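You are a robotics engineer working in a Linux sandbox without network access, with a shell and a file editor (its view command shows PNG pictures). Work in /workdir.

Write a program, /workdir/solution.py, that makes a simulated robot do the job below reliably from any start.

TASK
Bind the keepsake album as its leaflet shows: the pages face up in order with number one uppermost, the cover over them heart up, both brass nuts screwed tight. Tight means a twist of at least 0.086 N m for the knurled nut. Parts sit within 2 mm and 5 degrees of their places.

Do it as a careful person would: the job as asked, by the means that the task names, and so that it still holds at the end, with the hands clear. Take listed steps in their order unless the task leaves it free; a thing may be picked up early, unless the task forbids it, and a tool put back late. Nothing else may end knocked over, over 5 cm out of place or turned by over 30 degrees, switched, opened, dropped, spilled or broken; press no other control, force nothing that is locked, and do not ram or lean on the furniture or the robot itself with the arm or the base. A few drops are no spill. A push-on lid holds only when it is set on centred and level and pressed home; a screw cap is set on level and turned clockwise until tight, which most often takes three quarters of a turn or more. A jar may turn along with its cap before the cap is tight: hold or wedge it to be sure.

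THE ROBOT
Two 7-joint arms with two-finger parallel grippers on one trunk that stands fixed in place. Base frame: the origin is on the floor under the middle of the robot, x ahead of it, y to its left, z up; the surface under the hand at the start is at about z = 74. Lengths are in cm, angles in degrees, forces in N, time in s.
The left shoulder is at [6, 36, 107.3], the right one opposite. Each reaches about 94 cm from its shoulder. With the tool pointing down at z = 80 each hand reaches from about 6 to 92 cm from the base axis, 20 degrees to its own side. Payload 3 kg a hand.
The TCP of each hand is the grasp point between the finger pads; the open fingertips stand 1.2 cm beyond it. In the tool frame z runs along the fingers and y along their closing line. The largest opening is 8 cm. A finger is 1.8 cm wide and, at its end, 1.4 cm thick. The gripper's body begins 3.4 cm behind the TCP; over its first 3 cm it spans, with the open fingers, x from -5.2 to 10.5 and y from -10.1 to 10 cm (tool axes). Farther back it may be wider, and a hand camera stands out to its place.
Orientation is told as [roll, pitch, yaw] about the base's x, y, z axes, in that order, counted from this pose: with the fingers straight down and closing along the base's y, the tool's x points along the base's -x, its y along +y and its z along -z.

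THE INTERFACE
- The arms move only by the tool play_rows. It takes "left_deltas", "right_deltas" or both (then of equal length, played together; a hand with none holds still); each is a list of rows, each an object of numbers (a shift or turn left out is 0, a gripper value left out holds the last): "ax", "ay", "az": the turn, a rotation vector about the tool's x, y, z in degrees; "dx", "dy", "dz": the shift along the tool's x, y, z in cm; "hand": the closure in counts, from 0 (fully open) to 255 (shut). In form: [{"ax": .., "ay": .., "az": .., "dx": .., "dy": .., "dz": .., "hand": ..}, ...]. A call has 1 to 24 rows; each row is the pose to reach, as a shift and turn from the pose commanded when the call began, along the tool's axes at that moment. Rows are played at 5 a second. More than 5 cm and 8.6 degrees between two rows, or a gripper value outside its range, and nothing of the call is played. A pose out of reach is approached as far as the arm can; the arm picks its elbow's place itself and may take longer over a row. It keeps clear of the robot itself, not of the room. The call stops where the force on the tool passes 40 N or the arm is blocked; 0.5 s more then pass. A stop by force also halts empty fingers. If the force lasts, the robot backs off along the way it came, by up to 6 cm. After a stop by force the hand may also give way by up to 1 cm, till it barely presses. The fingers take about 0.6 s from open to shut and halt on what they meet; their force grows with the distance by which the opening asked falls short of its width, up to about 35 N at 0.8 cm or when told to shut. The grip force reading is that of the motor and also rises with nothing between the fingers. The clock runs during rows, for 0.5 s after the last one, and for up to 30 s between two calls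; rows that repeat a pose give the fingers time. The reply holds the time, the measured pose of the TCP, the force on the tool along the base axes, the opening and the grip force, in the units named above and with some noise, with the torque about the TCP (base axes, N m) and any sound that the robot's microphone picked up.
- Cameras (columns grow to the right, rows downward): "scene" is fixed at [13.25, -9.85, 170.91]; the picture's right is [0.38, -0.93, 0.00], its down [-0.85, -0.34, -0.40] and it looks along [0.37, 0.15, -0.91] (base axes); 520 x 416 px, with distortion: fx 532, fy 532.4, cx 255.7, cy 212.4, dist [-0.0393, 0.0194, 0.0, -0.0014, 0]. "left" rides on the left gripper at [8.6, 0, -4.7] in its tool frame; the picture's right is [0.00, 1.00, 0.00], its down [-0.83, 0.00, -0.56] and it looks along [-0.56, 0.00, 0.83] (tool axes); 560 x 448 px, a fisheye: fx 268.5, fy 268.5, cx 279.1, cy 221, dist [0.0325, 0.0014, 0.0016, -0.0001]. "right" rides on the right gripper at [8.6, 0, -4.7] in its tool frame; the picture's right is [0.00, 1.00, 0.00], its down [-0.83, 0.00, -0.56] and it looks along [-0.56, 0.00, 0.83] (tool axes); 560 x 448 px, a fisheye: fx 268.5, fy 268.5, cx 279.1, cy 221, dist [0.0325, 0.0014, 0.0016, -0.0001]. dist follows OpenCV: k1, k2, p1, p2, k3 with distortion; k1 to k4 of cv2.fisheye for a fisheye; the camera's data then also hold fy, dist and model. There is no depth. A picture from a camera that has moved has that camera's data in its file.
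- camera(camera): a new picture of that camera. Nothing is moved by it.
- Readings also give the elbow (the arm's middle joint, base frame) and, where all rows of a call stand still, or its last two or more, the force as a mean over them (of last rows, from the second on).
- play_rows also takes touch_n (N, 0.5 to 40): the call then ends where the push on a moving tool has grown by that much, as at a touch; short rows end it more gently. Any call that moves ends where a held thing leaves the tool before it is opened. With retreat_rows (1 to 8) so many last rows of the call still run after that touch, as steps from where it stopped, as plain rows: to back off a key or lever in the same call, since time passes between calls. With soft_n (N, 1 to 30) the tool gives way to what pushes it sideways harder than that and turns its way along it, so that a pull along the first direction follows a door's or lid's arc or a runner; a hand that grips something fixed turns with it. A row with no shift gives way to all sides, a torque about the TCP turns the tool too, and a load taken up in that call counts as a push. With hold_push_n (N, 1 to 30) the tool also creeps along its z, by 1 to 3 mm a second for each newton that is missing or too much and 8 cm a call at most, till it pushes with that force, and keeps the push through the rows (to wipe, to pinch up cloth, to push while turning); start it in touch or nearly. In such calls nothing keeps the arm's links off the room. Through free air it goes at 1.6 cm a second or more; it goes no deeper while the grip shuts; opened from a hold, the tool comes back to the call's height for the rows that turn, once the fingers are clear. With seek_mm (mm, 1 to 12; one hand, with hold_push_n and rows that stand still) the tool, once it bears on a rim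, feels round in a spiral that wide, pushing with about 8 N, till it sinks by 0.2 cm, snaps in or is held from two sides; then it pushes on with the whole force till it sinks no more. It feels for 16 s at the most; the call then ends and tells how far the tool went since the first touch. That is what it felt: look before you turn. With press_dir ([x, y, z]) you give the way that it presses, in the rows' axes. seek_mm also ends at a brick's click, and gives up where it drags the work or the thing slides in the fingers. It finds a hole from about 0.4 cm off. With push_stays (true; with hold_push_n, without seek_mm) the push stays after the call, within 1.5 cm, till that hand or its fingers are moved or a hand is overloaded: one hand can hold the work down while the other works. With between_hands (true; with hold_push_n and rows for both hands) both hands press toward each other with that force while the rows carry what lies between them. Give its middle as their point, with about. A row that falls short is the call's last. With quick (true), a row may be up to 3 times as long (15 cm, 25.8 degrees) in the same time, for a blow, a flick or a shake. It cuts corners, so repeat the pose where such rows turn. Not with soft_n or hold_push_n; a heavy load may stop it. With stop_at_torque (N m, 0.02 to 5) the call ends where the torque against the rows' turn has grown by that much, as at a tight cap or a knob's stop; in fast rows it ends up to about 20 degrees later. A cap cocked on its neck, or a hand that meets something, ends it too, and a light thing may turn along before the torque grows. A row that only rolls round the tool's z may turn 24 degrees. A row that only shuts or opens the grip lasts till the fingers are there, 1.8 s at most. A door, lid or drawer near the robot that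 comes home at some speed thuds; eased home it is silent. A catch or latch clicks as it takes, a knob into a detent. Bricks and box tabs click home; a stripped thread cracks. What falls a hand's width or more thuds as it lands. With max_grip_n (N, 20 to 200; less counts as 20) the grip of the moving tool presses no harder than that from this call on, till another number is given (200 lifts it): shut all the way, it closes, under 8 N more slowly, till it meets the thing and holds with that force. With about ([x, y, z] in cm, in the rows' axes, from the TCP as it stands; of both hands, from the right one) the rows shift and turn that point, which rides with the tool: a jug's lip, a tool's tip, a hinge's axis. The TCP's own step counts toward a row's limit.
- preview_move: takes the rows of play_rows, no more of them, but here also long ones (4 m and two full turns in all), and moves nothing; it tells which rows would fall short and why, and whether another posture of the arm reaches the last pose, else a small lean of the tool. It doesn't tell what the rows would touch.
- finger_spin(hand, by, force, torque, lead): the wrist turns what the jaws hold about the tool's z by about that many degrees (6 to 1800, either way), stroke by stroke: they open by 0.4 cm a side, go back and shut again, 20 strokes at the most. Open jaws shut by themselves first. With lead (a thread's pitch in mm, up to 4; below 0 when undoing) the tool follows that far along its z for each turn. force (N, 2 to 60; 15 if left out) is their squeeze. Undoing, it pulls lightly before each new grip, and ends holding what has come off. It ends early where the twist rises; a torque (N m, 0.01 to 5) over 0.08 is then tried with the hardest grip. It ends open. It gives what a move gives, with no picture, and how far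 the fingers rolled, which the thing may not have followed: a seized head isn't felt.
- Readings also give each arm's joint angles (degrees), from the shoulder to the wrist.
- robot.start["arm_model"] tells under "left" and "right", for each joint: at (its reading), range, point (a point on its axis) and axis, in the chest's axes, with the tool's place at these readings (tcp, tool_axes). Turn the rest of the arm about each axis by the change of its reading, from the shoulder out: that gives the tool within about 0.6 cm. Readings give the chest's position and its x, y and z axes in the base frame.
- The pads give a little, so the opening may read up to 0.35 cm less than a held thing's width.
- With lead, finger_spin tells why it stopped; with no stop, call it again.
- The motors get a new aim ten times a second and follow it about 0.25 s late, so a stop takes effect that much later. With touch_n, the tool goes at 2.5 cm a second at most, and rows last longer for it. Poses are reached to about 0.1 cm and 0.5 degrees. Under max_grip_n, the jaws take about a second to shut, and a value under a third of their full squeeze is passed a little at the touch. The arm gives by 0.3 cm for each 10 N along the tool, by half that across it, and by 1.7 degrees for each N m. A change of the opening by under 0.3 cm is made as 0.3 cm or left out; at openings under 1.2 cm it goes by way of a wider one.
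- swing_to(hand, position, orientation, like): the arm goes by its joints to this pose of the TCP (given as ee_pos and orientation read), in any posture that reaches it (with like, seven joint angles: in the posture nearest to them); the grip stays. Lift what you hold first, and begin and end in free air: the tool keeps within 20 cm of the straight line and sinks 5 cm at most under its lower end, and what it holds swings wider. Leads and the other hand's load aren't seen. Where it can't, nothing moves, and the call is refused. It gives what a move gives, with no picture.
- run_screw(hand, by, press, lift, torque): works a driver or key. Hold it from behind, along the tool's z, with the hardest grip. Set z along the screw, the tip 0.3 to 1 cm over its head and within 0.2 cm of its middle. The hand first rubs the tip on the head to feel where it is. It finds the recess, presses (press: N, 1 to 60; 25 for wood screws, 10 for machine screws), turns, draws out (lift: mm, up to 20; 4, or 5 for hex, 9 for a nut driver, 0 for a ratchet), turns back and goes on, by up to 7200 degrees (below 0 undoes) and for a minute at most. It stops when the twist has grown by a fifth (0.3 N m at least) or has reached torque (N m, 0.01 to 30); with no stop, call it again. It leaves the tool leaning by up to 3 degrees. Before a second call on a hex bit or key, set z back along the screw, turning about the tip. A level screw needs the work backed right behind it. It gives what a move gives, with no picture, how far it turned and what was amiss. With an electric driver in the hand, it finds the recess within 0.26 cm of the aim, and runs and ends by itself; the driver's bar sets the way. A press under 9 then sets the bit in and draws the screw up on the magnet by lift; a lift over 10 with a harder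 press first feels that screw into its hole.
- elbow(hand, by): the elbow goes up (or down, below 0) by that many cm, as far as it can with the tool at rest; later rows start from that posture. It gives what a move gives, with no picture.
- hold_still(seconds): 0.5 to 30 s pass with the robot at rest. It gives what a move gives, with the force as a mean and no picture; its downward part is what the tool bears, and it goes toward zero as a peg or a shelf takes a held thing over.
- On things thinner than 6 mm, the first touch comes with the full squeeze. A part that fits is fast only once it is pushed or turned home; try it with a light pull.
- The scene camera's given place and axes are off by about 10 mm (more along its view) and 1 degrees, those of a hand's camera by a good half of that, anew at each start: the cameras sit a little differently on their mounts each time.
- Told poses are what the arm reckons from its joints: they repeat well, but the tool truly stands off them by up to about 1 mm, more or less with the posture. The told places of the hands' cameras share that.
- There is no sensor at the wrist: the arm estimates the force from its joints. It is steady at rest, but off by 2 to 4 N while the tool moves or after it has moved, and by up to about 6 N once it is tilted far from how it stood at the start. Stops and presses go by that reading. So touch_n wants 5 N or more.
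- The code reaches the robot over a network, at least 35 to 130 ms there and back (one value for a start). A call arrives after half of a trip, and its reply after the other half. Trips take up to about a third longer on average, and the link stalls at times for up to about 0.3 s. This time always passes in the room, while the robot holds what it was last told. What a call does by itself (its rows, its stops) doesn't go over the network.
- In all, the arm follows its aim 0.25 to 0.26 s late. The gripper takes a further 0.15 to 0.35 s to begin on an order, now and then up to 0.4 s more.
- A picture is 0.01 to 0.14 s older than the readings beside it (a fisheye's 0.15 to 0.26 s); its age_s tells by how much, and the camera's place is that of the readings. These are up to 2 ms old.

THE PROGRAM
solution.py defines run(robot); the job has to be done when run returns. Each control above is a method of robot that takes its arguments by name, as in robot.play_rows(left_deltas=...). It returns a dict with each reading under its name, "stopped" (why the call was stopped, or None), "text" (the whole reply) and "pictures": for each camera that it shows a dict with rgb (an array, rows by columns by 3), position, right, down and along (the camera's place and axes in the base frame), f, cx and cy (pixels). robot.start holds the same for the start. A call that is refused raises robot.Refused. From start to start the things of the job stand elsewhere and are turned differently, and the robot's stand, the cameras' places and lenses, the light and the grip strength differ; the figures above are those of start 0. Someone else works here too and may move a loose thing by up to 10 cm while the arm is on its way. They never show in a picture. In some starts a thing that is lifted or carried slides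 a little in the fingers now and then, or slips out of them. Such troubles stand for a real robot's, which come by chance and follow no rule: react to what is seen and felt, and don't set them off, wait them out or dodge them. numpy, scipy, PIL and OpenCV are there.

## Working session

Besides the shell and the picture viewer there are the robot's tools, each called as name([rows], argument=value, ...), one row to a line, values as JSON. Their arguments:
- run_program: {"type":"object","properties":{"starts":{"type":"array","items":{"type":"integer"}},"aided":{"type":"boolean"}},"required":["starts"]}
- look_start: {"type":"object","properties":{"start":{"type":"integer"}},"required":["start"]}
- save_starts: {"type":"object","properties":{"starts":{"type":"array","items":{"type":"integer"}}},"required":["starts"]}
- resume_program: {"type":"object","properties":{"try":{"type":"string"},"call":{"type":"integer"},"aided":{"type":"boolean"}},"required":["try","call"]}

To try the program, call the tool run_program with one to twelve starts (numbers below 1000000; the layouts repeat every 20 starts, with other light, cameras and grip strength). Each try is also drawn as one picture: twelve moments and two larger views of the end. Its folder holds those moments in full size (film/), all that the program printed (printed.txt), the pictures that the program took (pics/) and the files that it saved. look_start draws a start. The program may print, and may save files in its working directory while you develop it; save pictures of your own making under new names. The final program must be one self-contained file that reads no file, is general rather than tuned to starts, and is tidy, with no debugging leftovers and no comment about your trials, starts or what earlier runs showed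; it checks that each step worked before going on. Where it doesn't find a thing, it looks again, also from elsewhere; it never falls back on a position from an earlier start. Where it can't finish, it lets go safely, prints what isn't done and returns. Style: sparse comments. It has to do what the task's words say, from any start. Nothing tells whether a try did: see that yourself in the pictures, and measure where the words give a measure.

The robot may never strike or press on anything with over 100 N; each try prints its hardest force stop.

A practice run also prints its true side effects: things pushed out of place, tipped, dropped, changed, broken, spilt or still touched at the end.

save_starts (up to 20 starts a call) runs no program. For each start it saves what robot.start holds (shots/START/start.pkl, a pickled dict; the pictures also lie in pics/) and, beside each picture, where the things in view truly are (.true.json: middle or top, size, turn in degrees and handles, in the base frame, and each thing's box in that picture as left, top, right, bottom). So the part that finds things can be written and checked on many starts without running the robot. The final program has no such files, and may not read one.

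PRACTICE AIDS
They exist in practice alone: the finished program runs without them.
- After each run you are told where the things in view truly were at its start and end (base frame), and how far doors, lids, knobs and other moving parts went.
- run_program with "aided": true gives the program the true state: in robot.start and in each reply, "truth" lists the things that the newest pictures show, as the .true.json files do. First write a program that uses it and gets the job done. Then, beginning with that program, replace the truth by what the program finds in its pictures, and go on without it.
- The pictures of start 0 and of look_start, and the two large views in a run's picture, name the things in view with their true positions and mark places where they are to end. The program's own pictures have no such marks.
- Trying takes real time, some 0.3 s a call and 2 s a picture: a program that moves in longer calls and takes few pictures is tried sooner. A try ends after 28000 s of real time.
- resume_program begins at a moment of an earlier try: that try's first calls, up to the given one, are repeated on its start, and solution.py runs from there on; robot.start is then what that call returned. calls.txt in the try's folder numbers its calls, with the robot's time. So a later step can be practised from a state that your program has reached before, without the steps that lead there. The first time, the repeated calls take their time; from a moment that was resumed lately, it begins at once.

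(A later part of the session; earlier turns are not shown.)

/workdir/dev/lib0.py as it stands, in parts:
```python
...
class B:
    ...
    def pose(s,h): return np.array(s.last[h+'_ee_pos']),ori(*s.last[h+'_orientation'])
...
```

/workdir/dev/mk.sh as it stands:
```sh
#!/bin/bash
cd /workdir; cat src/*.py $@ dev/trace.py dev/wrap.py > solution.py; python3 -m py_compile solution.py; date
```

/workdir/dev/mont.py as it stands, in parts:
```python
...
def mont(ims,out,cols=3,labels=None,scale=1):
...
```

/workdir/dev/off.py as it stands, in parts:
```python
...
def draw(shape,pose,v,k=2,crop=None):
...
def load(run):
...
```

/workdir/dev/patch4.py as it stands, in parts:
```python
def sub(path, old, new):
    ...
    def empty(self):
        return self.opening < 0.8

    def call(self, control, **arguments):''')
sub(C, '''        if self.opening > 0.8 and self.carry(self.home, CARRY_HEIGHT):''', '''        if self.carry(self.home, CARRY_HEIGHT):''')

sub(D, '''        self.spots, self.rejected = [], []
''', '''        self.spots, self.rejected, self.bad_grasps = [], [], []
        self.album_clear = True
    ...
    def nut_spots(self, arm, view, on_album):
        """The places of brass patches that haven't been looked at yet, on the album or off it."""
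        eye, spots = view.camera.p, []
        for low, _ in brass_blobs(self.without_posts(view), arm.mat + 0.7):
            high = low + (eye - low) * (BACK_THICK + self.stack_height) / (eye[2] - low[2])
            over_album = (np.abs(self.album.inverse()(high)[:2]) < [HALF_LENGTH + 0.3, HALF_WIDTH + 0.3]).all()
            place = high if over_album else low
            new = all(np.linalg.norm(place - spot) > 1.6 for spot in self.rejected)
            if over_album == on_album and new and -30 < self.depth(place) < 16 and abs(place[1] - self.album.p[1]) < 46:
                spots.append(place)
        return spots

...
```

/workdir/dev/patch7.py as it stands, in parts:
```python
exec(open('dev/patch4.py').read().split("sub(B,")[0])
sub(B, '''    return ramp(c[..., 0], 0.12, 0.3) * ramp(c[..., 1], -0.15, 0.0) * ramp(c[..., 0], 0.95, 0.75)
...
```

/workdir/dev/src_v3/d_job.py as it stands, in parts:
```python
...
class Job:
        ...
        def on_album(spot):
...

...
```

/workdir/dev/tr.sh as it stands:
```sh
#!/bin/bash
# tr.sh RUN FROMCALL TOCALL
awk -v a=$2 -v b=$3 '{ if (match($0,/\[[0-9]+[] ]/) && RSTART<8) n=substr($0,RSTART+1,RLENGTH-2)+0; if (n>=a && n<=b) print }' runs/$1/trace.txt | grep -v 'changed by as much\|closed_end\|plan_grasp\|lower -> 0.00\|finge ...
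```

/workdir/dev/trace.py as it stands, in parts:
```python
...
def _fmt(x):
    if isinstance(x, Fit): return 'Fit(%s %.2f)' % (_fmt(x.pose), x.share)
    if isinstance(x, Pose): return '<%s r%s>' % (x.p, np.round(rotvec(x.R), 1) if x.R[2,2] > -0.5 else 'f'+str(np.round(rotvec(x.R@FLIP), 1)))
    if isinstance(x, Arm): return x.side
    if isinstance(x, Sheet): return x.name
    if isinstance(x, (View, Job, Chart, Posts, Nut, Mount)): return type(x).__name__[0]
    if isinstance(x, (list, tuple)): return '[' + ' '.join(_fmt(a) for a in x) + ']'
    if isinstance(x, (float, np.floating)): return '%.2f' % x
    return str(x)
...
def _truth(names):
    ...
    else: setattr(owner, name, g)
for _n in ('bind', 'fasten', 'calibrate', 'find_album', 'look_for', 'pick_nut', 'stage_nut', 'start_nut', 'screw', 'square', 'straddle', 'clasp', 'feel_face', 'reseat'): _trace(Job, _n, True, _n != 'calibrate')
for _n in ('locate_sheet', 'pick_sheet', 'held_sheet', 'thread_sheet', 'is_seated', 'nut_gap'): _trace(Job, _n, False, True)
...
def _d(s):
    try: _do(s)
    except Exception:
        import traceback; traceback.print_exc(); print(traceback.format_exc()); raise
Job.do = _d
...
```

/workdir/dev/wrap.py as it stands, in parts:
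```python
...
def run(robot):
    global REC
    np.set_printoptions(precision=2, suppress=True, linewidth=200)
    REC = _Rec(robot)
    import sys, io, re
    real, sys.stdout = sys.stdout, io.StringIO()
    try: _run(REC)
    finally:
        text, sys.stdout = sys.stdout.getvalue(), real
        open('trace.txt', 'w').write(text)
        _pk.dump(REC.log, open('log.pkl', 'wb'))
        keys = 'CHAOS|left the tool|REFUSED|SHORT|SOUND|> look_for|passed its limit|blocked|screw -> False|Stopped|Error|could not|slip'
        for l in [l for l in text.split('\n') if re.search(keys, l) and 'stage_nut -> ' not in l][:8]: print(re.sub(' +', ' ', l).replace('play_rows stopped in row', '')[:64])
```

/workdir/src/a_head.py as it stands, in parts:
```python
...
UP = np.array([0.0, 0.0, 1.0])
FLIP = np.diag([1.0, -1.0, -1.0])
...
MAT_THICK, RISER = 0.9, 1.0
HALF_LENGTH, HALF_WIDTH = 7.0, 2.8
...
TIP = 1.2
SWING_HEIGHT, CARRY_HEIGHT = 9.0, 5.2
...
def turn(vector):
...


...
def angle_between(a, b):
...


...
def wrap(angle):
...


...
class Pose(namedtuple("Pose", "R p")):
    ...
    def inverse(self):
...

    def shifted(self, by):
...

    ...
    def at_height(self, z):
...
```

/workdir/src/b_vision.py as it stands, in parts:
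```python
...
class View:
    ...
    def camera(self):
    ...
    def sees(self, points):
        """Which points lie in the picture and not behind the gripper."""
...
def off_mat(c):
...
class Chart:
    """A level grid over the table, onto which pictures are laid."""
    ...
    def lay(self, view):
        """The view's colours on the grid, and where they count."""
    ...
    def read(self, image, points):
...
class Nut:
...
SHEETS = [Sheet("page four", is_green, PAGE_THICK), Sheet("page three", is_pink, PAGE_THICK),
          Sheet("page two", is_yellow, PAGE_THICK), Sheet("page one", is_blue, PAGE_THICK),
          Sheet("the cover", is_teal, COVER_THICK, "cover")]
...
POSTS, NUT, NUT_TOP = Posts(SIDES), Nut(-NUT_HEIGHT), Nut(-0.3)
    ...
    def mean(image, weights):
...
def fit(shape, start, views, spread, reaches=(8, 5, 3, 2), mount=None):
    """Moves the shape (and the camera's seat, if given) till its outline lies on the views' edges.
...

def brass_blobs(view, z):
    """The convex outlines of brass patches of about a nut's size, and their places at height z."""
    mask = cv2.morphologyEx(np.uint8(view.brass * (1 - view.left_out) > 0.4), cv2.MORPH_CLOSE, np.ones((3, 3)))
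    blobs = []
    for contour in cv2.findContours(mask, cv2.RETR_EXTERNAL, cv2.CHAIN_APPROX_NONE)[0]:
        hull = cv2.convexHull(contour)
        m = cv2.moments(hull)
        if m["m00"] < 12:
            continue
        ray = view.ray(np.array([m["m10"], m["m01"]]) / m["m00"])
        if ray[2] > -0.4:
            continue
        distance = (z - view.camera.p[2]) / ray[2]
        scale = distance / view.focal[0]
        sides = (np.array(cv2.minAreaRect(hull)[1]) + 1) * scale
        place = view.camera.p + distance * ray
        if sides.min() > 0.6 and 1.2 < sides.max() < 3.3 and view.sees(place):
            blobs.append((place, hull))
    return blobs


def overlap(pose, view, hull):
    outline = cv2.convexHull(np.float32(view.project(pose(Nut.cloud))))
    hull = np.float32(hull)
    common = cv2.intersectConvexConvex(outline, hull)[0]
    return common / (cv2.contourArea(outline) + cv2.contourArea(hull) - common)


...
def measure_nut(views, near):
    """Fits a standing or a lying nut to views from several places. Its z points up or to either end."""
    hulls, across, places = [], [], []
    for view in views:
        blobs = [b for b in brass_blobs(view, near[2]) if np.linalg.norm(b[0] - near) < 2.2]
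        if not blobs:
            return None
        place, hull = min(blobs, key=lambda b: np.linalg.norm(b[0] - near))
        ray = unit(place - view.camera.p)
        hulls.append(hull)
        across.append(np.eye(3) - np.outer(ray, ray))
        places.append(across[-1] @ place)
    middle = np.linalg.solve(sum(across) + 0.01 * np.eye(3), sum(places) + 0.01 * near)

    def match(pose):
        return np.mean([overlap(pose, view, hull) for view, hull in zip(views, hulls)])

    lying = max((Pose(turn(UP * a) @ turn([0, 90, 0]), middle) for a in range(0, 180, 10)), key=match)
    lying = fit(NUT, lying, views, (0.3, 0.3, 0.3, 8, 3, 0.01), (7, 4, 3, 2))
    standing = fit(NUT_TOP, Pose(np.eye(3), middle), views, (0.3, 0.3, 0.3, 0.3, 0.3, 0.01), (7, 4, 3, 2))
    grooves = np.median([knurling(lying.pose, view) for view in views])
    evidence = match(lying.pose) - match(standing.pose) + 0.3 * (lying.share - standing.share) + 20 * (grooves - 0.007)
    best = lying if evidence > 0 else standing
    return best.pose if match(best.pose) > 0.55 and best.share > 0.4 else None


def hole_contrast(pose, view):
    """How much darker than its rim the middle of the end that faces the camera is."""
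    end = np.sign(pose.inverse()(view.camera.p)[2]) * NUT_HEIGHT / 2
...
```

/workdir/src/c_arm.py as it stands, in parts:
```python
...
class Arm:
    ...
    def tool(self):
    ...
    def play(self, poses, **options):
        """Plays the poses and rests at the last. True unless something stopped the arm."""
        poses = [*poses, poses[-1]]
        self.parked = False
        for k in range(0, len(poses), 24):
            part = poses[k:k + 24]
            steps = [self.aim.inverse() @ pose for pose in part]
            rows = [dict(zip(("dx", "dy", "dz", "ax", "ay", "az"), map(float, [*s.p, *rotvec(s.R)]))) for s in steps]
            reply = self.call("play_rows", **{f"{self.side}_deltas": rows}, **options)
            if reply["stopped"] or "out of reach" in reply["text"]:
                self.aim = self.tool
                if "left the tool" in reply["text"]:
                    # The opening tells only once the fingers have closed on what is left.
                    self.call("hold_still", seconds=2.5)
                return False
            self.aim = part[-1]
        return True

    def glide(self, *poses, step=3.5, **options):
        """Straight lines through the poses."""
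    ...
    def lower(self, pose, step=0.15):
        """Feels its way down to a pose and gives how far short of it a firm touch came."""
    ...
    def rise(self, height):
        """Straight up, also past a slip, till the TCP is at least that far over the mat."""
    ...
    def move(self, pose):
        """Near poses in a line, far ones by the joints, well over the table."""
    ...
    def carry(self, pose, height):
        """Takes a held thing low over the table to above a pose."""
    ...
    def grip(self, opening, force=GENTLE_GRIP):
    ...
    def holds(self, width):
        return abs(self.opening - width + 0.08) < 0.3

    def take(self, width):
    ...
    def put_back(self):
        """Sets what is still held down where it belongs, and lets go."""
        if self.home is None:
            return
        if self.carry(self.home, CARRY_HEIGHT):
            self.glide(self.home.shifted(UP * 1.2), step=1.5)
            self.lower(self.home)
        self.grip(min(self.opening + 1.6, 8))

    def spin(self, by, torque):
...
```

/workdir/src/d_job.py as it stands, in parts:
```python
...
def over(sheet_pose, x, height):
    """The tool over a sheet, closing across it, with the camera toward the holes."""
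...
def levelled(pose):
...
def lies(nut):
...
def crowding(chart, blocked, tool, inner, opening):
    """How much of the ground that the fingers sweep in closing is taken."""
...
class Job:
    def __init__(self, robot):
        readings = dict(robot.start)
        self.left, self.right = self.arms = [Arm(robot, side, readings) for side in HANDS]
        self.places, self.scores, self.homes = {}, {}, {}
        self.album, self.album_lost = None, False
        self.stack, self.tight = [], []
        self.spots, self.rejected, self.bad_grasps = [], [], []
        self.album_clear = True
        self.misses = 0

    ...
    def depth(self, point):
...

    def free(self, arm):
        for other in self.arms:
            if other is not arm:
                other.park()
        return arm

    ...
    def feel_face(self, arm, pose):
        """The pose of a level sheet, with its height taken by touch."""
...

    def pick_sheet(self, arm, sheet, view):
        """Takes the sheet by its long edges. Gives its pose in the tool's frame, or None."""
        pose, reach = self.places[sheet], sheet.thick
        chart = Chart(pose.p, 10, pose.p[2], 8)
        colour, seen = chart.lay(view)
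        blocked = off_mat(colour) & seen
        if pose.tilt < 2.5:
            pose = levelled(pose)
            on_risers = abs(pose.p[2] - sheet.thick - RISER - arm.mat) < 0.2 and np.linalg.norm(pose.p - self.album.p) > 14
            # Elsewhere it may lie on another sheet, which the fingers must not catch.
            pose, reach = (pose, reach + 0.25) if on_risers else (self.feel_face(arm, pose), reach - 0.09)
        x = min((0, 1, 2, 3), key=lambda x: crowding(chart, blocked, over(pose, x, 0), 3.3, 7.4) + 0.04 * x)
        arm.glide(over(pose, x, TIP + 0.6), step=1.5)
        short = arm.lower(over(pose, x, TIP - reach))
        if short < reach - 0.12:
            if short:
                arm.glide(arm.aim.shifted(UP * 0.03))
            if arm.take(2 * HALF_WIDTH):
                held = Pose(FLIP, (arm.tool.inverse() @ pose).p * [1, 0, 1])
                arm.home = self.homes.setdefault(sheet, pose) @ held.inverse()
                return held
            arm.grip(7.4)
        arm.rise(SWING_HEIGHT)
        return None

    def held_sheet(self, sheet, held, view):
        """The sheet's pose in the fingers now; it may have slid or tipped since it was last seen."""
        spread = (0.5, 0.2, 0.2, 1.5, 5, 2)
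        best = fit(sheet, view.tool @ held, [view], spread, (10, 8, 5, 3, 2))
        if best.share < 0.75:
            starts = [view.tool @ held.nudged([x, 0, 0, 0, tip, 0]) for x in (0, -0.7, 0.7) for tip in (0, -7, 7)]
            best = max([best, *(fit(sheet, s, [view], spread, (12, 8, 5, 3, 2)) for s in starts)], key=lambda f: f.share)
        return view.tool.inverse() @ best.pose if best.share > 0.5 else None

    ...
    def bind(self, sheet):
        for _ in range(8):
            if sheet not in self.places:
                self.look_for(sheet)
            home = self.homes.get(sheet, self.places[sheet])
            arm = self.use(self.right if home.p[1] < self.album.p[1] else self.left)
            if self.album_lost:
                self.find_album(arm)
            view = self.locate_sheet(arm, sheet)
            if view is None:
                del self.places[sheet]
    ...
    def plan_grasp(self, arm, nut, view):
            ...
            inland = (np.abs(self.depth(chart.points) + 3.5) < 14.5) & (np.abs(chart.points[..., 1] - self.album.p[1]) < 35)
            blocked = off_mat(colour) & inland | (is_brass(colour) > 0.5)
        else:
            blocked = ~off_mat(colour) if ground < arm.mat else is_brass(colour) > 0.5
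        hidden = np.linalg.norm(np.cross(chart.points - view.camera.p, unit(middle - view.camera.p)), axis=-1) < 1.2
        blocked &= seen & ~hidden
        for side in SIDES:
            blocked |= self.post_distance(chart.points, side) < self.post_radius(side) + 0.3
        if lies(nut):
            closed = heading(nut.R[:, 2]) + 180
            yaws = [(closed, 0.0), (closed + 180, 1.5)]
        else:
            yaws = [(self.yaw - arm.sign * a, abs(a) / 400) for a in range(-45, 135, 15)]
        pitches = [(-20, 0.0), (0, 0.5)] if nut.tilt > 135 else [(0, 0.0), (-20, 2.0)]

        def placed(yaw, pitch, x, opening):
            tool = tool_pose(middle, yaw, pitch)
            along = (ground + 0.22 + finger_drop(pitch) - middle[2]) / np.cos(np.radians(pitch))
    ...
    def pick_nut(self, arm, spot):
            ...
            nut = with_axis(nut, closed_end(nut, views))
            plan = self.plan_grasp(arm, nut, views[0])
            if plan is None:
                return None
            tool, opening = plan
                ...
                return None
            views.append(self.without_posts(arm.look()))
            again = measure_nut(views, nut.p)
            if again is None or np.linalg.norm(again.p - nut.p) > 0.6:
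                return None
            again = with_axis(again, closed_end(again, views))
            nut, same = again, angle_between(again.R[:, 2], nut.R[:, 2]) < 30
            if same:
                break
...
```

```bash
cd /workdir && cat > dev/patch8.py <<'E'
exec(open('dev/patch4.py').read().split("sub(B,")[0])
sub(C, '''                if "left the tool" in reply["text"]:
                    # The opening tells only once the fingers have closed on what is left.
                    self.call("hold_still", seconds=2.5)
''', '''                if "left the tool" in reply["text"]:
                    # Left to close, the fingers could catch a post.
                    self.grip(opening + 1.4)
''')
sub(C, '''        poses = [*poses, poses[-1]]
''', '''        poses, opening = [*poses, poses[-1]], self.opening
''')
sub(C, '''        return self.opening < 0.8
''', '''        return self.home is None or self.opening < 0.8
''')
sub(C, '''        return abs(self.opening - width + 0.08) < 0.3
''', '''        return not self.empty and abs(self.opening - width + 0.08) < 0.3
''')
sub(C, '''        self.grip(min(self.opening + 1.6, 8))
''', '''        self.grip(self.opening + 1.6)
''')
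sub(C, '''        if self.carry(self.home, CARRY_HEIGHT):
            self.glide(self.home.shifted(UP * 1.2), step=1.5)
            self.lower(self.home)
''', '''        home = self.home
        if self.carry(home, CARRY_HEIGHT) and self.glide(home.shifted(UP * 1.2), step=1.5):
            self.lower(home)
''')
s = open(B).read()
a, b = s.index('def brass_blobs('), s.index('def overlap(')
s = s[:a] + '''def measure_patch(view, pixels, z):
    """A patch's place at height z, its convex outline, and its width and length there."""
    hull = cv2.convexHull(pixels)
    m = cv2.moments(hull)
    ray = view.ray(np.array([m["m10"], m["m01"]]) / max(m["m00"], 1))
    distance = (z - view.camera.p[2]) / min(ray[2], -0.4)
    sides = (np.sort(cv2.minAreaRect(hull)[1]) + 1) * distance / view.focal[0]
    return view.camera.p + distance * ray, hull, sides * (m["m00"] >= 12 and ray[2] < -0.4)


def brass_blobs(view, z):
    """The places at height z and the outlines of brass patches of a nut's size. One of two nuts' size is halved."""
    mask = cv2.morphologyEx(np.uint8(view.brass * (1 - view.left_out) > 0.4), cv2.MORPH_CLOSE, np.ones((3, 3)))
    patches = []
    for contour in cv2.findContours(mask, cv2.RETR_EXTERNAL, cv2.CHAIN_APPROX_NONE)[0]:
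        pixels = contour[:, 0]
        patches.append(measure_patch(view, pixels, z))
        width, length = patches[-1][2]
        if 1.5 < width < 2.9 < length < 5.2:
            centred = pixels - pixels.mean(0)
            along = centred @ np.linalg.svd(centred, full_matrices=False)[2][0]
            patches[-1:] = [measure_patch(view, pixels[half], z) for half in (along < 0, along >= 0)]
    return [(place, hull) for place, hull, (width, length) in patches
            if width > 0.6 and 1.2 < length < 3.3 and view.sees(place)]


''' + s[b:]
open(B, 'w').write(s)
sub(B, '''    best = lying if evidence > 0 else standing
    return best.pose if match(best.pose) > 0.55 and best.share > 0.4 else None
''', '''    best = lying if evidence > 0 else standing
    if best.share < 0.55:
        leaning = fit(NUT, best.pose, views, (0.3, 0.3, 0.3, 25, 25, 0.01), (7, 7, 4, 3, 2))
        best = leaning if leaning.share > best.share + 0.12 else best
    return best.pose if match(best.pose) > 0.55 and best.share > 0.4 else None
''')
sub(B, '''Fits a standing or a lying nut''', '''Fits a standing, lying or leaning nut''')
sub(D, '''        if lies(nut):
            closed =''', '''        if 15 < nut.tilt < 165:
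            closed =''')
E
cp src/b_vision.py dev/b_old.py; python dev/patch8.py
cat > dev/t_nut.py <<'E'
exec(open('dev/off.py').read())
import re,os
from multiprocessing import Pool
old={}; exec(open('src/a_head.py').read()+open('dev/b_old.py').read(),old)
def truthn(V,k):
    T={}
    for j in sorted(V):
        if j<=k:
            N=[t for t in V[j].rd['truth'] if 'nut' in t['name']]
            if N: T=N
    return T
def one(r):
    V=load(r); ks=sorted(V); out=[]; fp=[0,0,0]
    for l in open(f'runs/{r}/trace.txt'):
        m=re.search(r'\[(\d+) t\d+\] > pick_nut \[\w+ \[(.*)\]\]',l)
        if m: k0=int(m.group(1)); spot=np.array(m.group(2).split(),float)
        m=re.search(r'\[(\d+)\] next_spot',l)
        if m:
            k=max(j for j in ks if j<=int(m.group(1))); v=V[k]
            if v.tool.p[2]>90:
                N=[np.array(t['centre']) for t in v.rd['truth'] if 'nut' in t['name']]
                for i,f in enumerate((old['brass_blobs'],brass_blobs)):
                    fp[i]+=sum(all(np.linalg.norm((p-n)[:2])>3.5 for n in N) and 20<p[0]<72 and abs(p[1])<46 for p,_ in f(v,75.6))
                fp[2]+=1
        m=re.search(r'\[(\d+)\] measure_nut',l)
        if m:
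            k=int(m.group(1)); views=[V[j] for j in ks if k0<j<=k]
            if not views or len(out)>14: continue
            res=[f(views,spot) for f in (old['measure_nut'],measure_nut)]
            N=truthn(V,k); t=min(N,key=lambda t:np.linalg.norm(t['centre']-spot))
            d=[None if p is None else (round(float(np.linalg.norm(p.p-t['centre'])),2),int(p.tilt)) for p in res]
            out.append((r,k,t['tilt'],round(float(np.linalg.norm(t['centre']-spot)),1),*d))
    return out,fp
if __name__=='__main__':
    R=[os.path.dirname(x)[5:] for x in sorted(glob.glob('runs/0*/trace.txt')) if int(x[5:8]) in (12,15,17)]
    with Pool(2) as P: O=P.map(one,R)
    print('false spots old/new/views',np.sum([o[1] for o in O],0))
    A=sum([o[0] for o in O],[]); print(len(A))
    for a in A:
        if a[4]!=a[5] or (a[5] is None and a[3]<1.5) or (a[5] and a[5][0]>0.3): print(a)
E
time python dev/t_nut.py | head -60
```

```text
false spots old/new/views [ 73  82 124]
303
('012_start0', 267, 0, 0.3, (0.12, 0), (0.17, 12))
('015_start220', 421, 0, 1.2, (1.37, 0), (1.37, 0))
('015_start225', 279, 0, 0.1, None, None)
('015_start228', 292, 22, 0.3, (0.2, 0), (0.13, 19))
('015_start231', 354, 180, 1.1, None, None)
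('017_start235', 374, 2, 0.3, None, (0.05, 0))
('017_start237', 348, 0, 0.2, None, (0.14, 0))
('017_start237', 361, 85, 0.2, None, (0.03, 92))
('017_start237', 378, 0, 0.2, None, (0.16, 0))
('017_start237', 427, 0, 0.2, None, (0.15, 0))
('017_start237', 440, 85, 0.2, None, (0.08, 89))
('017_start237', 489, 0, 0.2, None, (0.12, 0))
('017_start237', 502, 85, 0.2, None, (0.05, 94))
('017_start237', 551, 0, 0.2, None, (0.21, 0))
('017_start238', 321, 85, 0.4, (0.1, 83), (0.13, 84))
('017_start240', 381, 0, 1.0, None, (0.12, 0))
('017_start240', 440, 0, 1.0, None, (0.15, 0))
('017_start240', 499, 0, 1.0, None, (0.12, 0))
('017_start240', 536, 0, 0.8, None, (0.07, 0))
('017_start240', 595, 0, 1.0, None, (0.16, 0))
('017_start240', 654, 0, 1.0, None, (0.12, 0))
('017_start240', 713, 0, 0.9, None, (0.09, 0))
('017_start240', 772, 0, 0.9, None, (0.14, 0))
real	0m33.528s
user	0m54.038s
sys	0m8.649s
```

```bash
cd /workdir && python - <<'E'
exec(open('dev/patch4.py').read().split("sub(B,")[0])
sub(B, '''        best = leaning if leaning.share > best.share + 0.12 else best
''', '''        if leaning.share > best.share + 0.1 and angle_between(leaning.pose.R[:, 2], best.pose.R[:, 2]) > 15:
            best = leaning
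''')
E
cat > dev/t_lean.py <<'E'
exec(open('dev/off.py').read())
V=load('017_start234'); ks=sorted(V); ims=[]
for a,b in ((431,439),(431,442),(455,464),(455,467),(480,492)):
    views=[V[j] for j in ks if a<j<=b]
    p=measure_nut(views,np.array([54.35,-4.8,75.7])); print(p and (p.p,p.tilt,p.R[:,2]))
    mid=np.array([54.4,-4.8,75.9])
    st=fit(NUT_TOP, Pose(np.eye(3), mid), views, (0.3, 0.3, 0.3, 0.3, 0.3, 0.01), (7, 4, 3, 2))
    for sh in (NUT,NUT_TOP):
        f=fit(sh,st.pose,views,(0.3, 0.3, 0.3, 25, 25, 0.01), (7, 7, 4, 3, 2)); print('   ',round(st.share,2),f.pose.p,round(f.pose.tilt),f.pose.R[:,2],round(f.share,2))
    if b in (442,467): ims+=[draw(NUT_TOP,f.pose,v,3,(100,100)) for v in views]
mont(ims,'dev/o.png',3)
E
python dev/t_lean.py
```

```text
(array([54.47, -4.78, 75.92]), np.float64(0.011092567728212073), array([ 0., -0.,  1.]))
    0.67 [54.4  -4.76 75.92] 16 [ 0.28 -0.03  0.96] 0.55
    0.67 [54.38 -4.76 75.94] 24 [ 0.41 -0.04  0.91] 0.77
None
    0.44 [54.45 -4.74 75.55] 23 [0.39 0.04 0.92] 0.32
    0.44 [54.44 -4.73 75.69] 16 [ 0.27 -0.04  0.96] 0.4
(array([54.45, -4.76, 75.84]), np.float64(0.011696044946360564), array([ 0., -0.,  1.]))
    0.59 [54.38 -4.77 75.87] 17 [0.29 0.01 0.96] 0.55
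    0.59 [54.36 -4.78 75.89] 23 [0.4  0.03 0.92] 0.64
None
    0.43 [54.46 -4.8  75.29] 37 [0.59 0.07 0.8 ] 0.31
    0.43 [54.52 -4.81 75.32] 43 [0.68 0.03 0.73] 0.49
None
    0.49 [54.42 -4.7  75.43] 35 [ 0.58 -0.03  0.81] 0.33
    0.49 [54.43 -4.73 75.56] 42 [0.67 0.08 0.74] 0.46
```

View /workdir/dev/o.png

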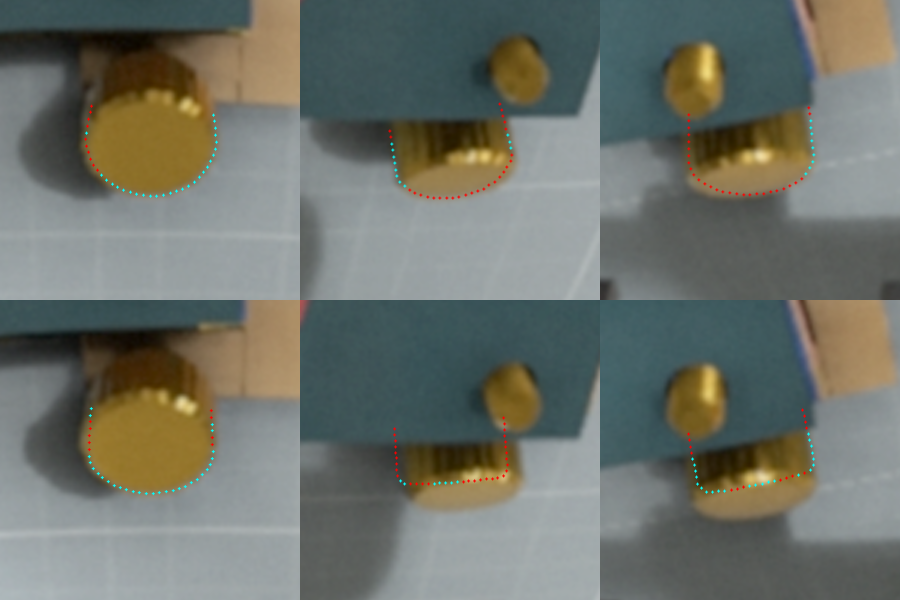

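```bash
cd /workdir && cat > dev/patch9.py <<'E'
exec(open('dev/patch4.py').read().split("sub(B,")[0])
s = open(B).read()
a, b = s.index('    if best.share < 0.55:\n'), s.index('    return best.pose if match(best.pose)')
open(B, 'w').write(s[:a] + s[b:])
sub(B, '''Fits a standing, lying or leaning nut''', '''Fits a standing or a lying nut''')
sub(D, '''        if 15 < nut.tilt < 165:
''', '''        if lies(nut):
''')
sub(D, '''            again = measure_nut(views, nut.p)
            if again is None or np.linalg.norm(again.p - nut.p) > 0.6:
                return None
''', '''            still_there = any(np.linalg.norm(place - nut.p) < 1.2 for place, _ in brass_blobs(views[-1], nut.p[2]))
            again = measure_nut(views, nut.p) or nut
            if not still_there or np.linalg.norm(again.p - nut.p) > 0.6:
                return None
''')
s = open(D).read()
a, b = s.index('    def pick_sheet('), s.index('    def held_sheet(')
s = s[:a] + '''    def drag_sheet(self, arm, pose, chart, blocked):
        """Draws a sheet toward free mat under the shut fingertips, downhill if it leans sideways."""
        flat, lean = levelled(pose), pose.R[2, 1]
        x, y = np.meshgrid(np.linspace(-7.5, 7.5, 31), np.linspace(-5, 5, 21))
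        room = flat(np.stack([x, y, 0 * x], -1))

        def cost(shift):
            uphill = np.clip(4 * lean, -1, 1) * (shift @ flat.R[:, 1]) / 5
            crowded = np.mean([chart.read(blocked, room + part * shift).mean() for part in (0.6, 1)])
            return 4 * crowded + uphill + max(self.depth(pose.p + shift) - 9, 0)

        shift = min((5 * turn(UP * a) @ flat.R[:, 0] for a in range(0, 360, 30)), key=cost)
        touch = pose([0, np.clip(-15 * lean, -1.7, 1.7), 0])
        tool = over(flat, 0, 0)._replace(p=touch + UP * (TIP + 1.4 * abs(lean)))
        arm.grip(0)
        arm.move(tool.at_height(max(tool.p[2] + 1.5, arm.mat + CARRY_HEIGHT)))
        arm.glide(tool.shifted(UP * 0.6), step=1.5)
        if arm.lower(tool.shifted(-UP * 1.2), 0.1):
            arm.glide(arm.aim.shifted(shift), step=0.25, hold_push_n=8)
            arm.aim = arm.tool
        arm.rise(SWING_HEIGHT)

    def pick_sheet(self, arm, sheet, view):
        """Takes the sheet by its long edges. Gives its pose in the tool's frame, or None."""
        pose, reach = self.places[sheet], sheet.thick
        chart = Chart(pose.p, 14, pose.p[2], 8)
        colour, seen = chart.lay(view)
        own = (np.abs(pose.inverse()(chart.points)[..., :2]) < [HALF_LENGTH + 0.3, HALF_WIDTH + 0.3]).all(-1)
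        blocked = off_mat(colour) & seen & ~own | self.on_album(chart.points)
        if abs(pose.R[2, 1]) > 0.17 and pose.p[2] - HALF_WIDTH * abs(pose.R[2, 1]) < arm.mat + 1:
            self.drag_sheet(arm, pose, chart, blocked)
            return None
        if pose.tilt < 2.5:
            pose = levelled(pose)
            on_risers = abs(pose.p[2] - sheet.thick - RISER - arm.mat) < 0.2 and np.linalg.norm(pose.p - self.album.p) > 14
            # Elsewhere it may lie on another sheet, which the fingers must not catch.
            pose, reach = (pose, reach + 0.25) if on_risers else (self.feel_face(arm, pose), reach - 0.09)
        x = min((0, 1, 2, 3), key=lambda x: crowding(chart, blocked, over(pose, x, 0), 3.3, 7.4) + 0.04 * x)
        arm.glide(over(pose, x, TIP + 0.6), step=1.5)
        short = arm.lower(over(pose, x, TIP - reach))
        if short < reach - 0.12:
            if short:
                arm.glide(arm.aim.shifted(UP * 0.03))
            if arm.take(2 * HALF_WIDTH):
                held = Pose(FLIP, (arm.tool.inverse() @ pose).p * [1, 0, 1])
                arm.home = self.homes.setdefault(sheet, pose) @ held.inverse()
                return held
            arm.grip(7.4)
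        arm.rise(SWING_HEIGHT)
        blocked_before = any(np.linalg.norm(place - pose.p) < 0.5 for place in self.blocked_places)
        self.blocked_places.append(pose.p)
        if blocked_before and not self.on_album(pose.p):
            self.drag_sheet(arm, pose, chart, blocked)
        return None

''' + s[b:]
open(D, 'w').write(s)
sub(D, '''    def free(self, arm):''', '''    def on_album(self, points):
        return (np.abs(self.album.inverse()(points)[..., :2]) < [HALF_LENGTH + 0.3, HALF_WIDTH + 0.3]).all(-1)

    def free(self, arm):''')
sub(D, '''            over_album = (np.abs(self.album.inverse()(high)[:2]) < [HALF_LENGTH + 0.3, HALF_WIDTH + 0.3]).all()
''', '''            over_album = self.on_album(high)
''')
sub(D, '''        self.stack, self.tight = [], []
''', '''        self.stack, self.tight, self.blocked_places = [], [], []
''')
sub(D, '''        for _ in range(8):
            if sheet not in self.places:''', '''        for _ in range(12):
            if sheet not in self.places:''')
E
python dev/patch9.py; cat dev/resume_head.py
cat > dev/chaos4.py <<'E'


# ---- dev chaos: lets go of sheets near the album or on the way, to practise recovery
import random as _rnd
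_C = {'n': 0, 'rng': None, 'job': None, 'done': []}
_play0 = Arm.play
def _play(s, poses, **o):
    if _C['rng'] is None: _C['rng'] = _rnd.Random(float(s.robot.start['left_ee_pos'][0]) + float(s.robot.start['pictures']['left']['rgb'].mean()) + SALT)
    r, job = _C['rng'], _C['job']
    if s.home is not None and s.opening > 4 and len(poses) > 5 and len(job.stack) not in _C['done'] and len(job.stack) < 5:
        near = [k for k, p in enumerate(poses) if 1.5 < abs(job.album.inverse()(p.p)[1]) < (5.5 if r.random() < NEAR else 20)]
        if near:
            _C['done'].append(len(job.stack))
            k = r.choice(near); _play0(s, poses[:k + 1], **o)
            s.grip(s.opening + 1.4); s.call('hold_still', seconds=0.5)
            print('  CHAOS drop at', job.album.inverse()(poses[k].p)[:2], _truth([SHEETS[len(job.stack)].name.replace('the ', '')])[-9:])
            return False
    return _play0(s, poses, **o)
Arm.play = _play
_init0 = Job.__init__
def _init(s, robot):
    _init0(s, robot); _C['job'] = s
Job.__init__ = _init
def _nofasten(s): s.tight = [1, -1]
Job.fasten = _nofasten
SALT, NEAR = 0, 0.8
E
sed -i "s/'feel_face', 'reseat')/'feel_face', 'reseat', 'drag_sheet')/" dev/trace.py; sed -i "s/ x for x in a if isinstance(x, Sheet)\] or \['nut'\]/XX/" dev/trace.py
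python - <<'E'
s=open('dev/trace.py').read()
s=s.replace("    if isinstance(x, (list, tuple))","    if isinstance(x, np.ndarray) and x.ndim > 1: return 'A'\n    if isinstance(x, (list, tuple))")
s=s.replace("    except Exception:\n        import traceback; traceback.print_exc(); print","    except Trouble: raise\n    except Exception:\n        import traceback; traceback.print_exc(); print")
open('dev/trace.py','w').write(s)
s=open('dev/wrap.py').read()
s=s.replace("keys = 'CHAOS|left the tool|REFUSED|SHORT|SOUND|> look_for|passed","keys = 'REFUSED|SHORT|SOUND|passed").replace("[:8]","[:4]")
open('dev/wrap.py','w').write(s)
E
dev/mk.sh dev/chaos4.py
```

```text
import pickle,sys
n=int(sys.argv[1])
s=pickle.load(open(f'/workdir/shots/{n}/start.pkl','rb'))
import numpy as np
def lit(x):
    if isinstance(x,dict): return {k:lit(v) for k,v in x.items()}
    if isinstance(x,np.ndarray): return x.tolist()
    return x
pics={k:{a:lit(b) for a,b in v.items() if a in('position','right','down','along')} for k,v in s['pictures'].items()}
rd={k:lit(v) for k,v in s.items() if k not in('pictures','text','truth')}
print('START0 =',repr({**rd,'pictures':pics}))
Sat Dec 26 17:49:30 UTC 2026
```

run_program(starts=[252,259,250,254], aided=true)

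```text
start 252: the program ran to its end; ended at 520 s after 389 calls; force stops 1, the hardest at 40 N; side effects: none; picture: runs/018_start252/film.png
truly, at the start (base frame, cm): page four middle [57.7, -25.6, 76.1], turned -90.0 degrees; page three middle [47.7, 24.4, 76.1], turned -90.0 degrees; page two middle [57.7, 24.4, 76.1], turned -90.0 degrees; page one middle [47.7, -25.6, 76.1], turned -90.0 degrees; front cover middle [37.7, 24.4, 76.1], turned -90.0 degrees; knurled nut middle [41.1, -1.6, 75.5], turned 141.0 degrees; knurled nut middle [64.4, -26.4, 74.6], turned -88.0 degrees; keepsake album leaflet middle [77.6, -3.3, 87.3], turned -92.0 degrees; back cover with posts middle [50.2, -0.6, 76.3], turned -90.0 degrees; keepsake album project board middle [46.2, -0.6, 74.9], turned -90.0 degrees; cardboard base middle [71.7, 48.9, 74.5], turned 70.0 degrees
truly, at the end (base frame, cm): page four middle [50.2, -0.6, 75.6], turned -90.0 degrees; page three middle [50.4, -0.6, 75.9], turned -89.0 degrees; page two middle [50.4, -0.6, 76.2], turned -89.0 degrees; page one middle [50.4, -0.6, 76.6], turned -89.0 degrees; front cover middle [42.5, 7.2, 77.7], turned -91.0 degrees; knurled nut middle [41.1, -1.6, 75.5], turned 141.0 degrees; knurled nut middle [64.4, -26.4, 74.6], turned -88.0 degrees
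 [259] STOP  14 (left hand): the force on the tool passed its li
Stopped: the cover is nowhere to be seen. Not done: the cover is

start 259: the program ran to its end; ended at 357 s after 281 calls; force stops 0; side effects: none; picture: runs/018_start259/film.png
truly, at the start (base frame, cm): page four middle [57.7, -20.6, 76.1], turned -90.0 degrees; page three middle [47.7, 29.4, 76.1], turned -90.0 degrees; page two middle [57.7, 29.4, 76.1], turned -90.0 degrees; page one middle [47.7, -20.6, 76.1], turned -90.0 degrees; front cover middle [37.7, 29.4, 76.1], turned -90.0 degrees; knurled nut middle [33.6, -22.5, 75.5], turned -170.0 degrees; knurled nut middle [48.8, -6.4, 75.5], turned 174.0 degrees; keepsake album leaflet middle [78.2, 2.3, 87.3], turned -92.0 degrees; back cover with posts middle [50.2, 4.4, 76.3], turned -90.0 degrees; keepsake album project board middle [46.2, 4.4, 74.9], turned -90.0 degrees; cardboard base middle [70.5, 53.7, 74.5], turned 96.0 degrees
truly, at the end (base frame, cm): page four middle [50.2, 4.4, 75.6], turned -90.0 degrees; page three middle [50.2, 4.4, 75.9], turned -90.0 degrees; page two middle [50.2, 4.4, 76.2], turned -90.0 degrees; page one middle [50.2, 4.4, 76.6], turned -90.0 degrees; front cover middle [50.2, 4.4, 76.9], turned -90.0 degrees; knurled nut middle [33.6, -22.5, 75.5], turned -170.0 degrees; knurled nut middle [48.8, -6.4, 75.5], turned 174.0 degrees

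start 250: the program ran to its end; ended at 347 s after 268 calls; force stops 0; side effects: none; picture: runs/018_start250/film.png
truly, at the start (base frame, cm): page four middle [62.7, -25.6, 76.1], turned -90.0 degrees; page three middle [52.7, 24.4, 76.1], turned -90.0 degrees; page two middle [62.7, 24.4, 76.1], turned -90.0 degrees; page one middle [52.7, -25.6, 76.1], turned -90.0 degrees; front cover middle [42.7, 24.4, 76.1], turned -90.0 degrees; knurled nut middle [40.5, 3.2, 75.5], turned -115.0 degrees; knurled nut middle [38.5, -27.1, 75.5], turned -23.0 degrees; back cover with posts middle [55.2, -0.6, 76.3], turned -90.0 degrees; keepsake album project board middle [51.2, -0.6, 74.9], turned -90.0 degrees; keepsake album leaflet middle [82.8, -9.5, 87.3], turned -87.0 degrees; cardboard base middle [72.3, 47.9, 74.5], turned 72.0 degrees
truly, at the end (base frame, cm): page four middle [55.2, -0.5, 75.6], turned -90.0 degrees; page three middle [55.2, -0.5, 75.9], turned -90.0 degrees; page two middle [55.2, -0.5, 76.2], turned -90.0 degrees; page one middle [55.2, -0.5, 76.6], turned -90.0 degrees; front cover middle [55.2, -0.5, 76.9], turned -90.0 degrees; knurled nut middle [40.5, 3.2, 75.5], turned -115.0 degrees; knurled nut middle [38.5, -27.1, 75.5], turned -23.0 degrees

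start 254: the program ran to its end; ended at 450 s after 330 calls; force stops 0; side effects: none; picture: runs/018_start254/film.png
truly, at the start (base frame, cm): page four middle [57.7, -35.6, 76.1], turned -90.0 degrees; page three middle [47.7, 14.4, 76.1], turned -90.0 degrees; page two middle [57.7, 14.4, 76.1], turned -90.0 degrees; page one middle [47.7, -35.6, 76.1], turned -90.0 degrees; front cover middle [37.7, 14.4, 76.1], turned -90.0 degrees; knurled nut middle [37.4, -16.9, 75.5], turned 130.0 degrees; knurled nut middle [48.1, -25.8, 75.5], turned 137.0 degrees; back cover with posts middle [50.2, -10.6, 76.3], turned -90.0 degrees; keepsake album project board middle [46.2, -10.6, 74.9], turned -90.0 degrees; keepsake album leaflet middle [75.8, -10.3, 87.3], turned -92.0 degrees; cardboard base middle [56.5, 37.7, 74.5], turned 78.0 degrees
truly, at the end (base frame, cm): page four middle [50.2, -10.6, 75.6], turned -90.0 degrees; page three middle [50.1, -10.7, 75.9], turned -90.0 degrees; page two middle [50.2, -10.7, 76.2], turned -90.0 degrees; page one middle [50.2, -10.7, 76.6], turned -90.0 degrees; front cover middle [50.2, -10.7, 76.9], turned -90.0 degrees; knurled nut middle [37.4, -16.9, 75.5], turned 130.0 degrees; knurled nut middle [48.1, -25.8, 75.5], turned 137.0 degrees
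```

```bash
cd /workdir && for s in 252 259 250 254; do echo == $s; grep "CHAOS\|drag_sheet\|pick_sheet -> None\|locate_sheet -> None\|STOP" runs/018_start$s/trace.txt | sed 's/  */ /g; s/ Job / /; s/CHAOS drop at/DROP/' | cut -c1-100; done; dev/tr.sh 018_start252 244 275 120 | tail -22
```

```text
== 252
 [51] STOP play_rows stopped in row 4 (right hand): the held thing left the tool; the commanded pose
 DROP [-11.53 -3.06] y-92.0 t7
 DROP [15.78 1.66] y-90.0 t5
 DROP [15.82 -4.96] y-90.0 t5
 DROP [-17.48 1.74] y-90.0 t5
 [231] STOP play_rows stopped in row 4 (left hand): the held thing left the tool; the commanded pose
 DROP [8.01 4.86] y-90.0 t0
 [253 t317] > drag_sheet [left <[45.25 7.23 76.3 ] r[-16.7 -17.1 89.4]> C A]
 [257] STOP play_rows stopped in row 10 (left hand): the force on the tool changed by as much as was
 [258] STOP play_rows stopped in row 4 (left hand): the force on the tool changed by as much as was 
 [259] STOP play_rows stopped in row 14 (left hand): the force on the tool passed its limit at 40 N 
 [260] drag_sheet -> None d nut[41.1, -1.6, 75.5] y141.0 t0 d nut[64.4, -26.4, 74.6] y-88.0 t0
 [260] pick_sheet -> None cover[45.3, 7.2, 76.1] y-90.0 t21 posts[50.2, -0.6, 76.3] y-90.0 t0
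 [267 t338] > drag_sheet [left <[45.25 7.19 76.29] r[-16.5 -16.6 89. ]> C A]
 [271] STOP play_rows stopped in row 9 (left hand): the force on the tool changed by as much as was 
 [272] STOP play_rows stopped in row 4 (left hand): the force on the tool changed by as much as was 
 [274] drag_sheet -> None d nut[41.1, -1.6, 75.5] y141.0 t0 d nut[64.4, -26.4, 74.6] y-88.0 t0
 [274] pick_sheet -> None cover[45.3, 7.2, 76.1] y-90.0 t21 posts[50.2, -0.6, 76.3] y-90.0 t0
 [281 t361] > drag_sheet [left <[45.25 7.17 76.3 ] r[-16.8 -17. 88.8]> C A]
 [285] STOP play_rows stopped in row 7 (left hand): the force on the tool changed by as much as was 
 [286] STOP play_rows stopped in row 4 (left hand): the force on the tool changed by as much as was 
 [288] drag_sheet -> None d nut[41.1, -1.6, 75.5] y141.0 t0 d nut[64.4, -26.4, 74.6] y-88.0 t0
 [288] pick_sheet -> None cover[45.3, 7.2, 76.1] y-90.0 t21 posts[50.2, -0.6, 76.3] y-90.0 t0
 [295 t383] > drag_sheet [left <[45.23 7.18 76.28] r[-16.8 -16.9 88.7]> C A]
 [299] STOP play_rows stopped in row 6 (left hand): the force on the tool changed by as much as was 
 [300] STOP play_rows stopped in row 4 (left hand): the force on the tool changed by as much as was 
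 [302] drag_sheet -> None d nut[41.1, -1.6, 75.5] y141.0 t0 d nut[64.4, -26.4, 74.6] y-88.0 t0
 [302] pick_sheet -> None cover[45.3, 7.2, 76.1] y-90.0 t21 posts[50.2, -0.6, 76.3] y-90.0 t0
 [309 t405] > drag_sheet [left <[45.23 7.17 76.26] r[-16.6 -16.5 88.6]> C A]
 [313] STOP play_rows stopped in row 6 (left hand): the force on the tool changed by as much as was 
 [314] STOP play_rows stopped in row 4 (left hand): the force on the tool changed by as much as was 
 [316] drag_sheet -> None d nut[41.1, -1.6, 75.5] y141.0 t0 d nut[64.4, -26.4, 74.6] y-88.0 t0
 [316] pick_sheet -> None cover[45.3, 7.2, 76.1] y-90.0 t21 posts[50.2, -0.6, 76.3] y-90.0 t0
 [323 t427] > drag_sheet [left <[45.2 7.18 76.29] r[-16.6 -16.6 88.4]> C A]
 [327] STOP play_rows stopped in row 8 (left hand): the force on the tool changed by as much as was 
 [328] STOP play_rows stopped in row 5 (left hand): the force on the tool changed by as much as was 
 [330] drag_sheet -> None d nut[41.1, -1.6, 75.5] y141.0 t0 d nut[64.4, -26.4, 74.6] y-88.0 t0
 [330] pick_sheet -> None cover[42.5, 7.2, 77.7] y-91.0 t90 posts[50.2, -0.6, 76.3] y-90.0 t0
 [334] locate_sheet -> None cover[42.5, 7.2, 77.7] y-91.0 t90 posts[50.2, -0.6, 76.3] y-90.0 t0
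== 259
 DROP [-16.05 -4.43] y-90.0 t5
 DROP [22.77 2.5 ] y-90.0 t0
 DROP [13.53 -4.35] y-90.0 t1
 DROP [-20.56 1.95] y-90.0 t8
 [205] STOP play_rows stopped in row 7 (right hand): the held thing left the tool; the commanded pos
 DROP [1.6 1.96] y-90.0 t0
== 250
 DROP [-22.77 -6.76] y-90.0 t0
 DROP [18.09 1.79] y-90.0 t7
 DROP [ 4.32 -1.82] -90.0 t11
 DROP [-20.52 1.91] y-90.0 t8
 DROP [1.67 1.91] y-90.0 t0
== 254
 DROP [-11.55 -3.05] -91.0 t14
 [60 t75] > drag_sheet [right <[ 53.38 -22.21 75.87] r[10.9 10.9 88.5]> C A]
 [64] STOP play_rows stopped in row 13 (right hand): the force on the tool changed by as much as was
 [65] STOP play_rows stopped in row 4 (right hand): the force on the tool changed by as much as was 
 [67] drag_sheet -> None d nut[37.4, -16.9, 75.5] y130.0 t0 d nut[48.1, -25.8, 75.5] y137.0 t0
 [67] pick_sheet -> None four[56.9, -22.0, 75.1] y-99.0 t0
 [77] STOP play_rows stopped in row 9 (right hand): the force on the tool changed by as much as was 
 [78] STOP play_rows stopped in row 4 (right hand): the force on the tool changed by as much as was 
 DROP [20.42 2.13] y-90.0 t0
 DROP [ 4.27 -1.91] -90.0 t11
 DROP [-22.4 2.26] y-88.0 t1
 DROP [5.89 3.84] y-90.0 t0
 [260 t346] > drag_sheet [left <[46.23 -4.76 76.85] r[-28. -28.1 86.7]> C A]
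 [264] STOP play_rows stopped in row 9 (left hand): the force on the tool changed by as much as was 
 [265] STOP play_rows stopped in row 6 (left hand): the force on the tool changed by as much as was 
 [267] drag_sheet -> None d nut[37.4, -16.9, 75.5] y130.0 t0 d nut[48.1, -25.8, 75.5] y137.0 t0
 [267] pick_sheet -> None cover[40.8, -4.8, 75.1] y-91.0 t180 posts[50.2, -10.7, 76.3] y-90.0 t0
 [271] locate_sheet -> None cover[40.8, -4.8, 75.1] y-91.0 t180 posts[50.2, -10.7, 76.3] y-90.0 t0
 [299] STOP play_rows stopped in row 10 (left hand): the force on the tool changed by as much as was
 [300] STOP play_rows stopped in row 4 (left hand): the force on the tool changed by as much as was 
 [246] thread_sheet -> False cover[45.3, 7.3, 76.1] y-89.0 t22 posts[50.2, -0.6, 76.3] y-90.0 t0
The fingers have lost the cover; looking for it.
 [253] locate_sheet -> V cover[45.3, 7.3, 76.1] y-89.0 t22 posts[50.2, -0.6, 76.3] y-90.0 t0
 [253] is_seated -> False cover[45.3, 7.3, 76.1] y-89.0 t22 posts[50.2, -0.6, 76.3] y-90.0 t0
 [253 t317] > drag_sheet [left <[45.25 7.23 76.3 ] r[-16.7 -17.1 89.4]> C A]
 [258] lower -> 1.23 
 [259] STOP play_rows stopped in row 14 (left hand): the force on the tool passed its limit at 40 N (the readings are fr
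 [260] drag_sheet -> None N[41.1, -1.6, 75.5] y141.0 t0 N[64.4, -26.4, 74.6] y-88.0 t0
 [260] pick_sheet -> None cover[45.3, 7.2, 76.1] y-90.0 t21 posts[50.2, -0.6, 76.3] y-90.0 t0
 [267] locate_sheet -> V cover[45.3, 7.2, 76.1] y-90.0 t21 posts[50.2, -0.6, 76.3] y-90.0 t0
 [267] is_seated -> False cover[45.3, 7.2, 76.1] y-90.0 t21 posts[50.2, -0.6, 76.3] y-90.0 t0
 [267 t338] > drag_sheet [left <[45.25 7.19 76.29] r[-16.5 -16.6 89. ]> C A]
 [272] lower -> 1.20 
 [274] drag_sheet -> None N[41.1, -1.6, 75.5] y141.0 t0 N[64.4, -26.4, 74.6] y-88.0 t0
 [274] pick_sheet -> None cover[45.3, 7.2, 76.1] y-90.0 t21 posts[50.2, -0.6, 76.3] y-90.0 t0
```

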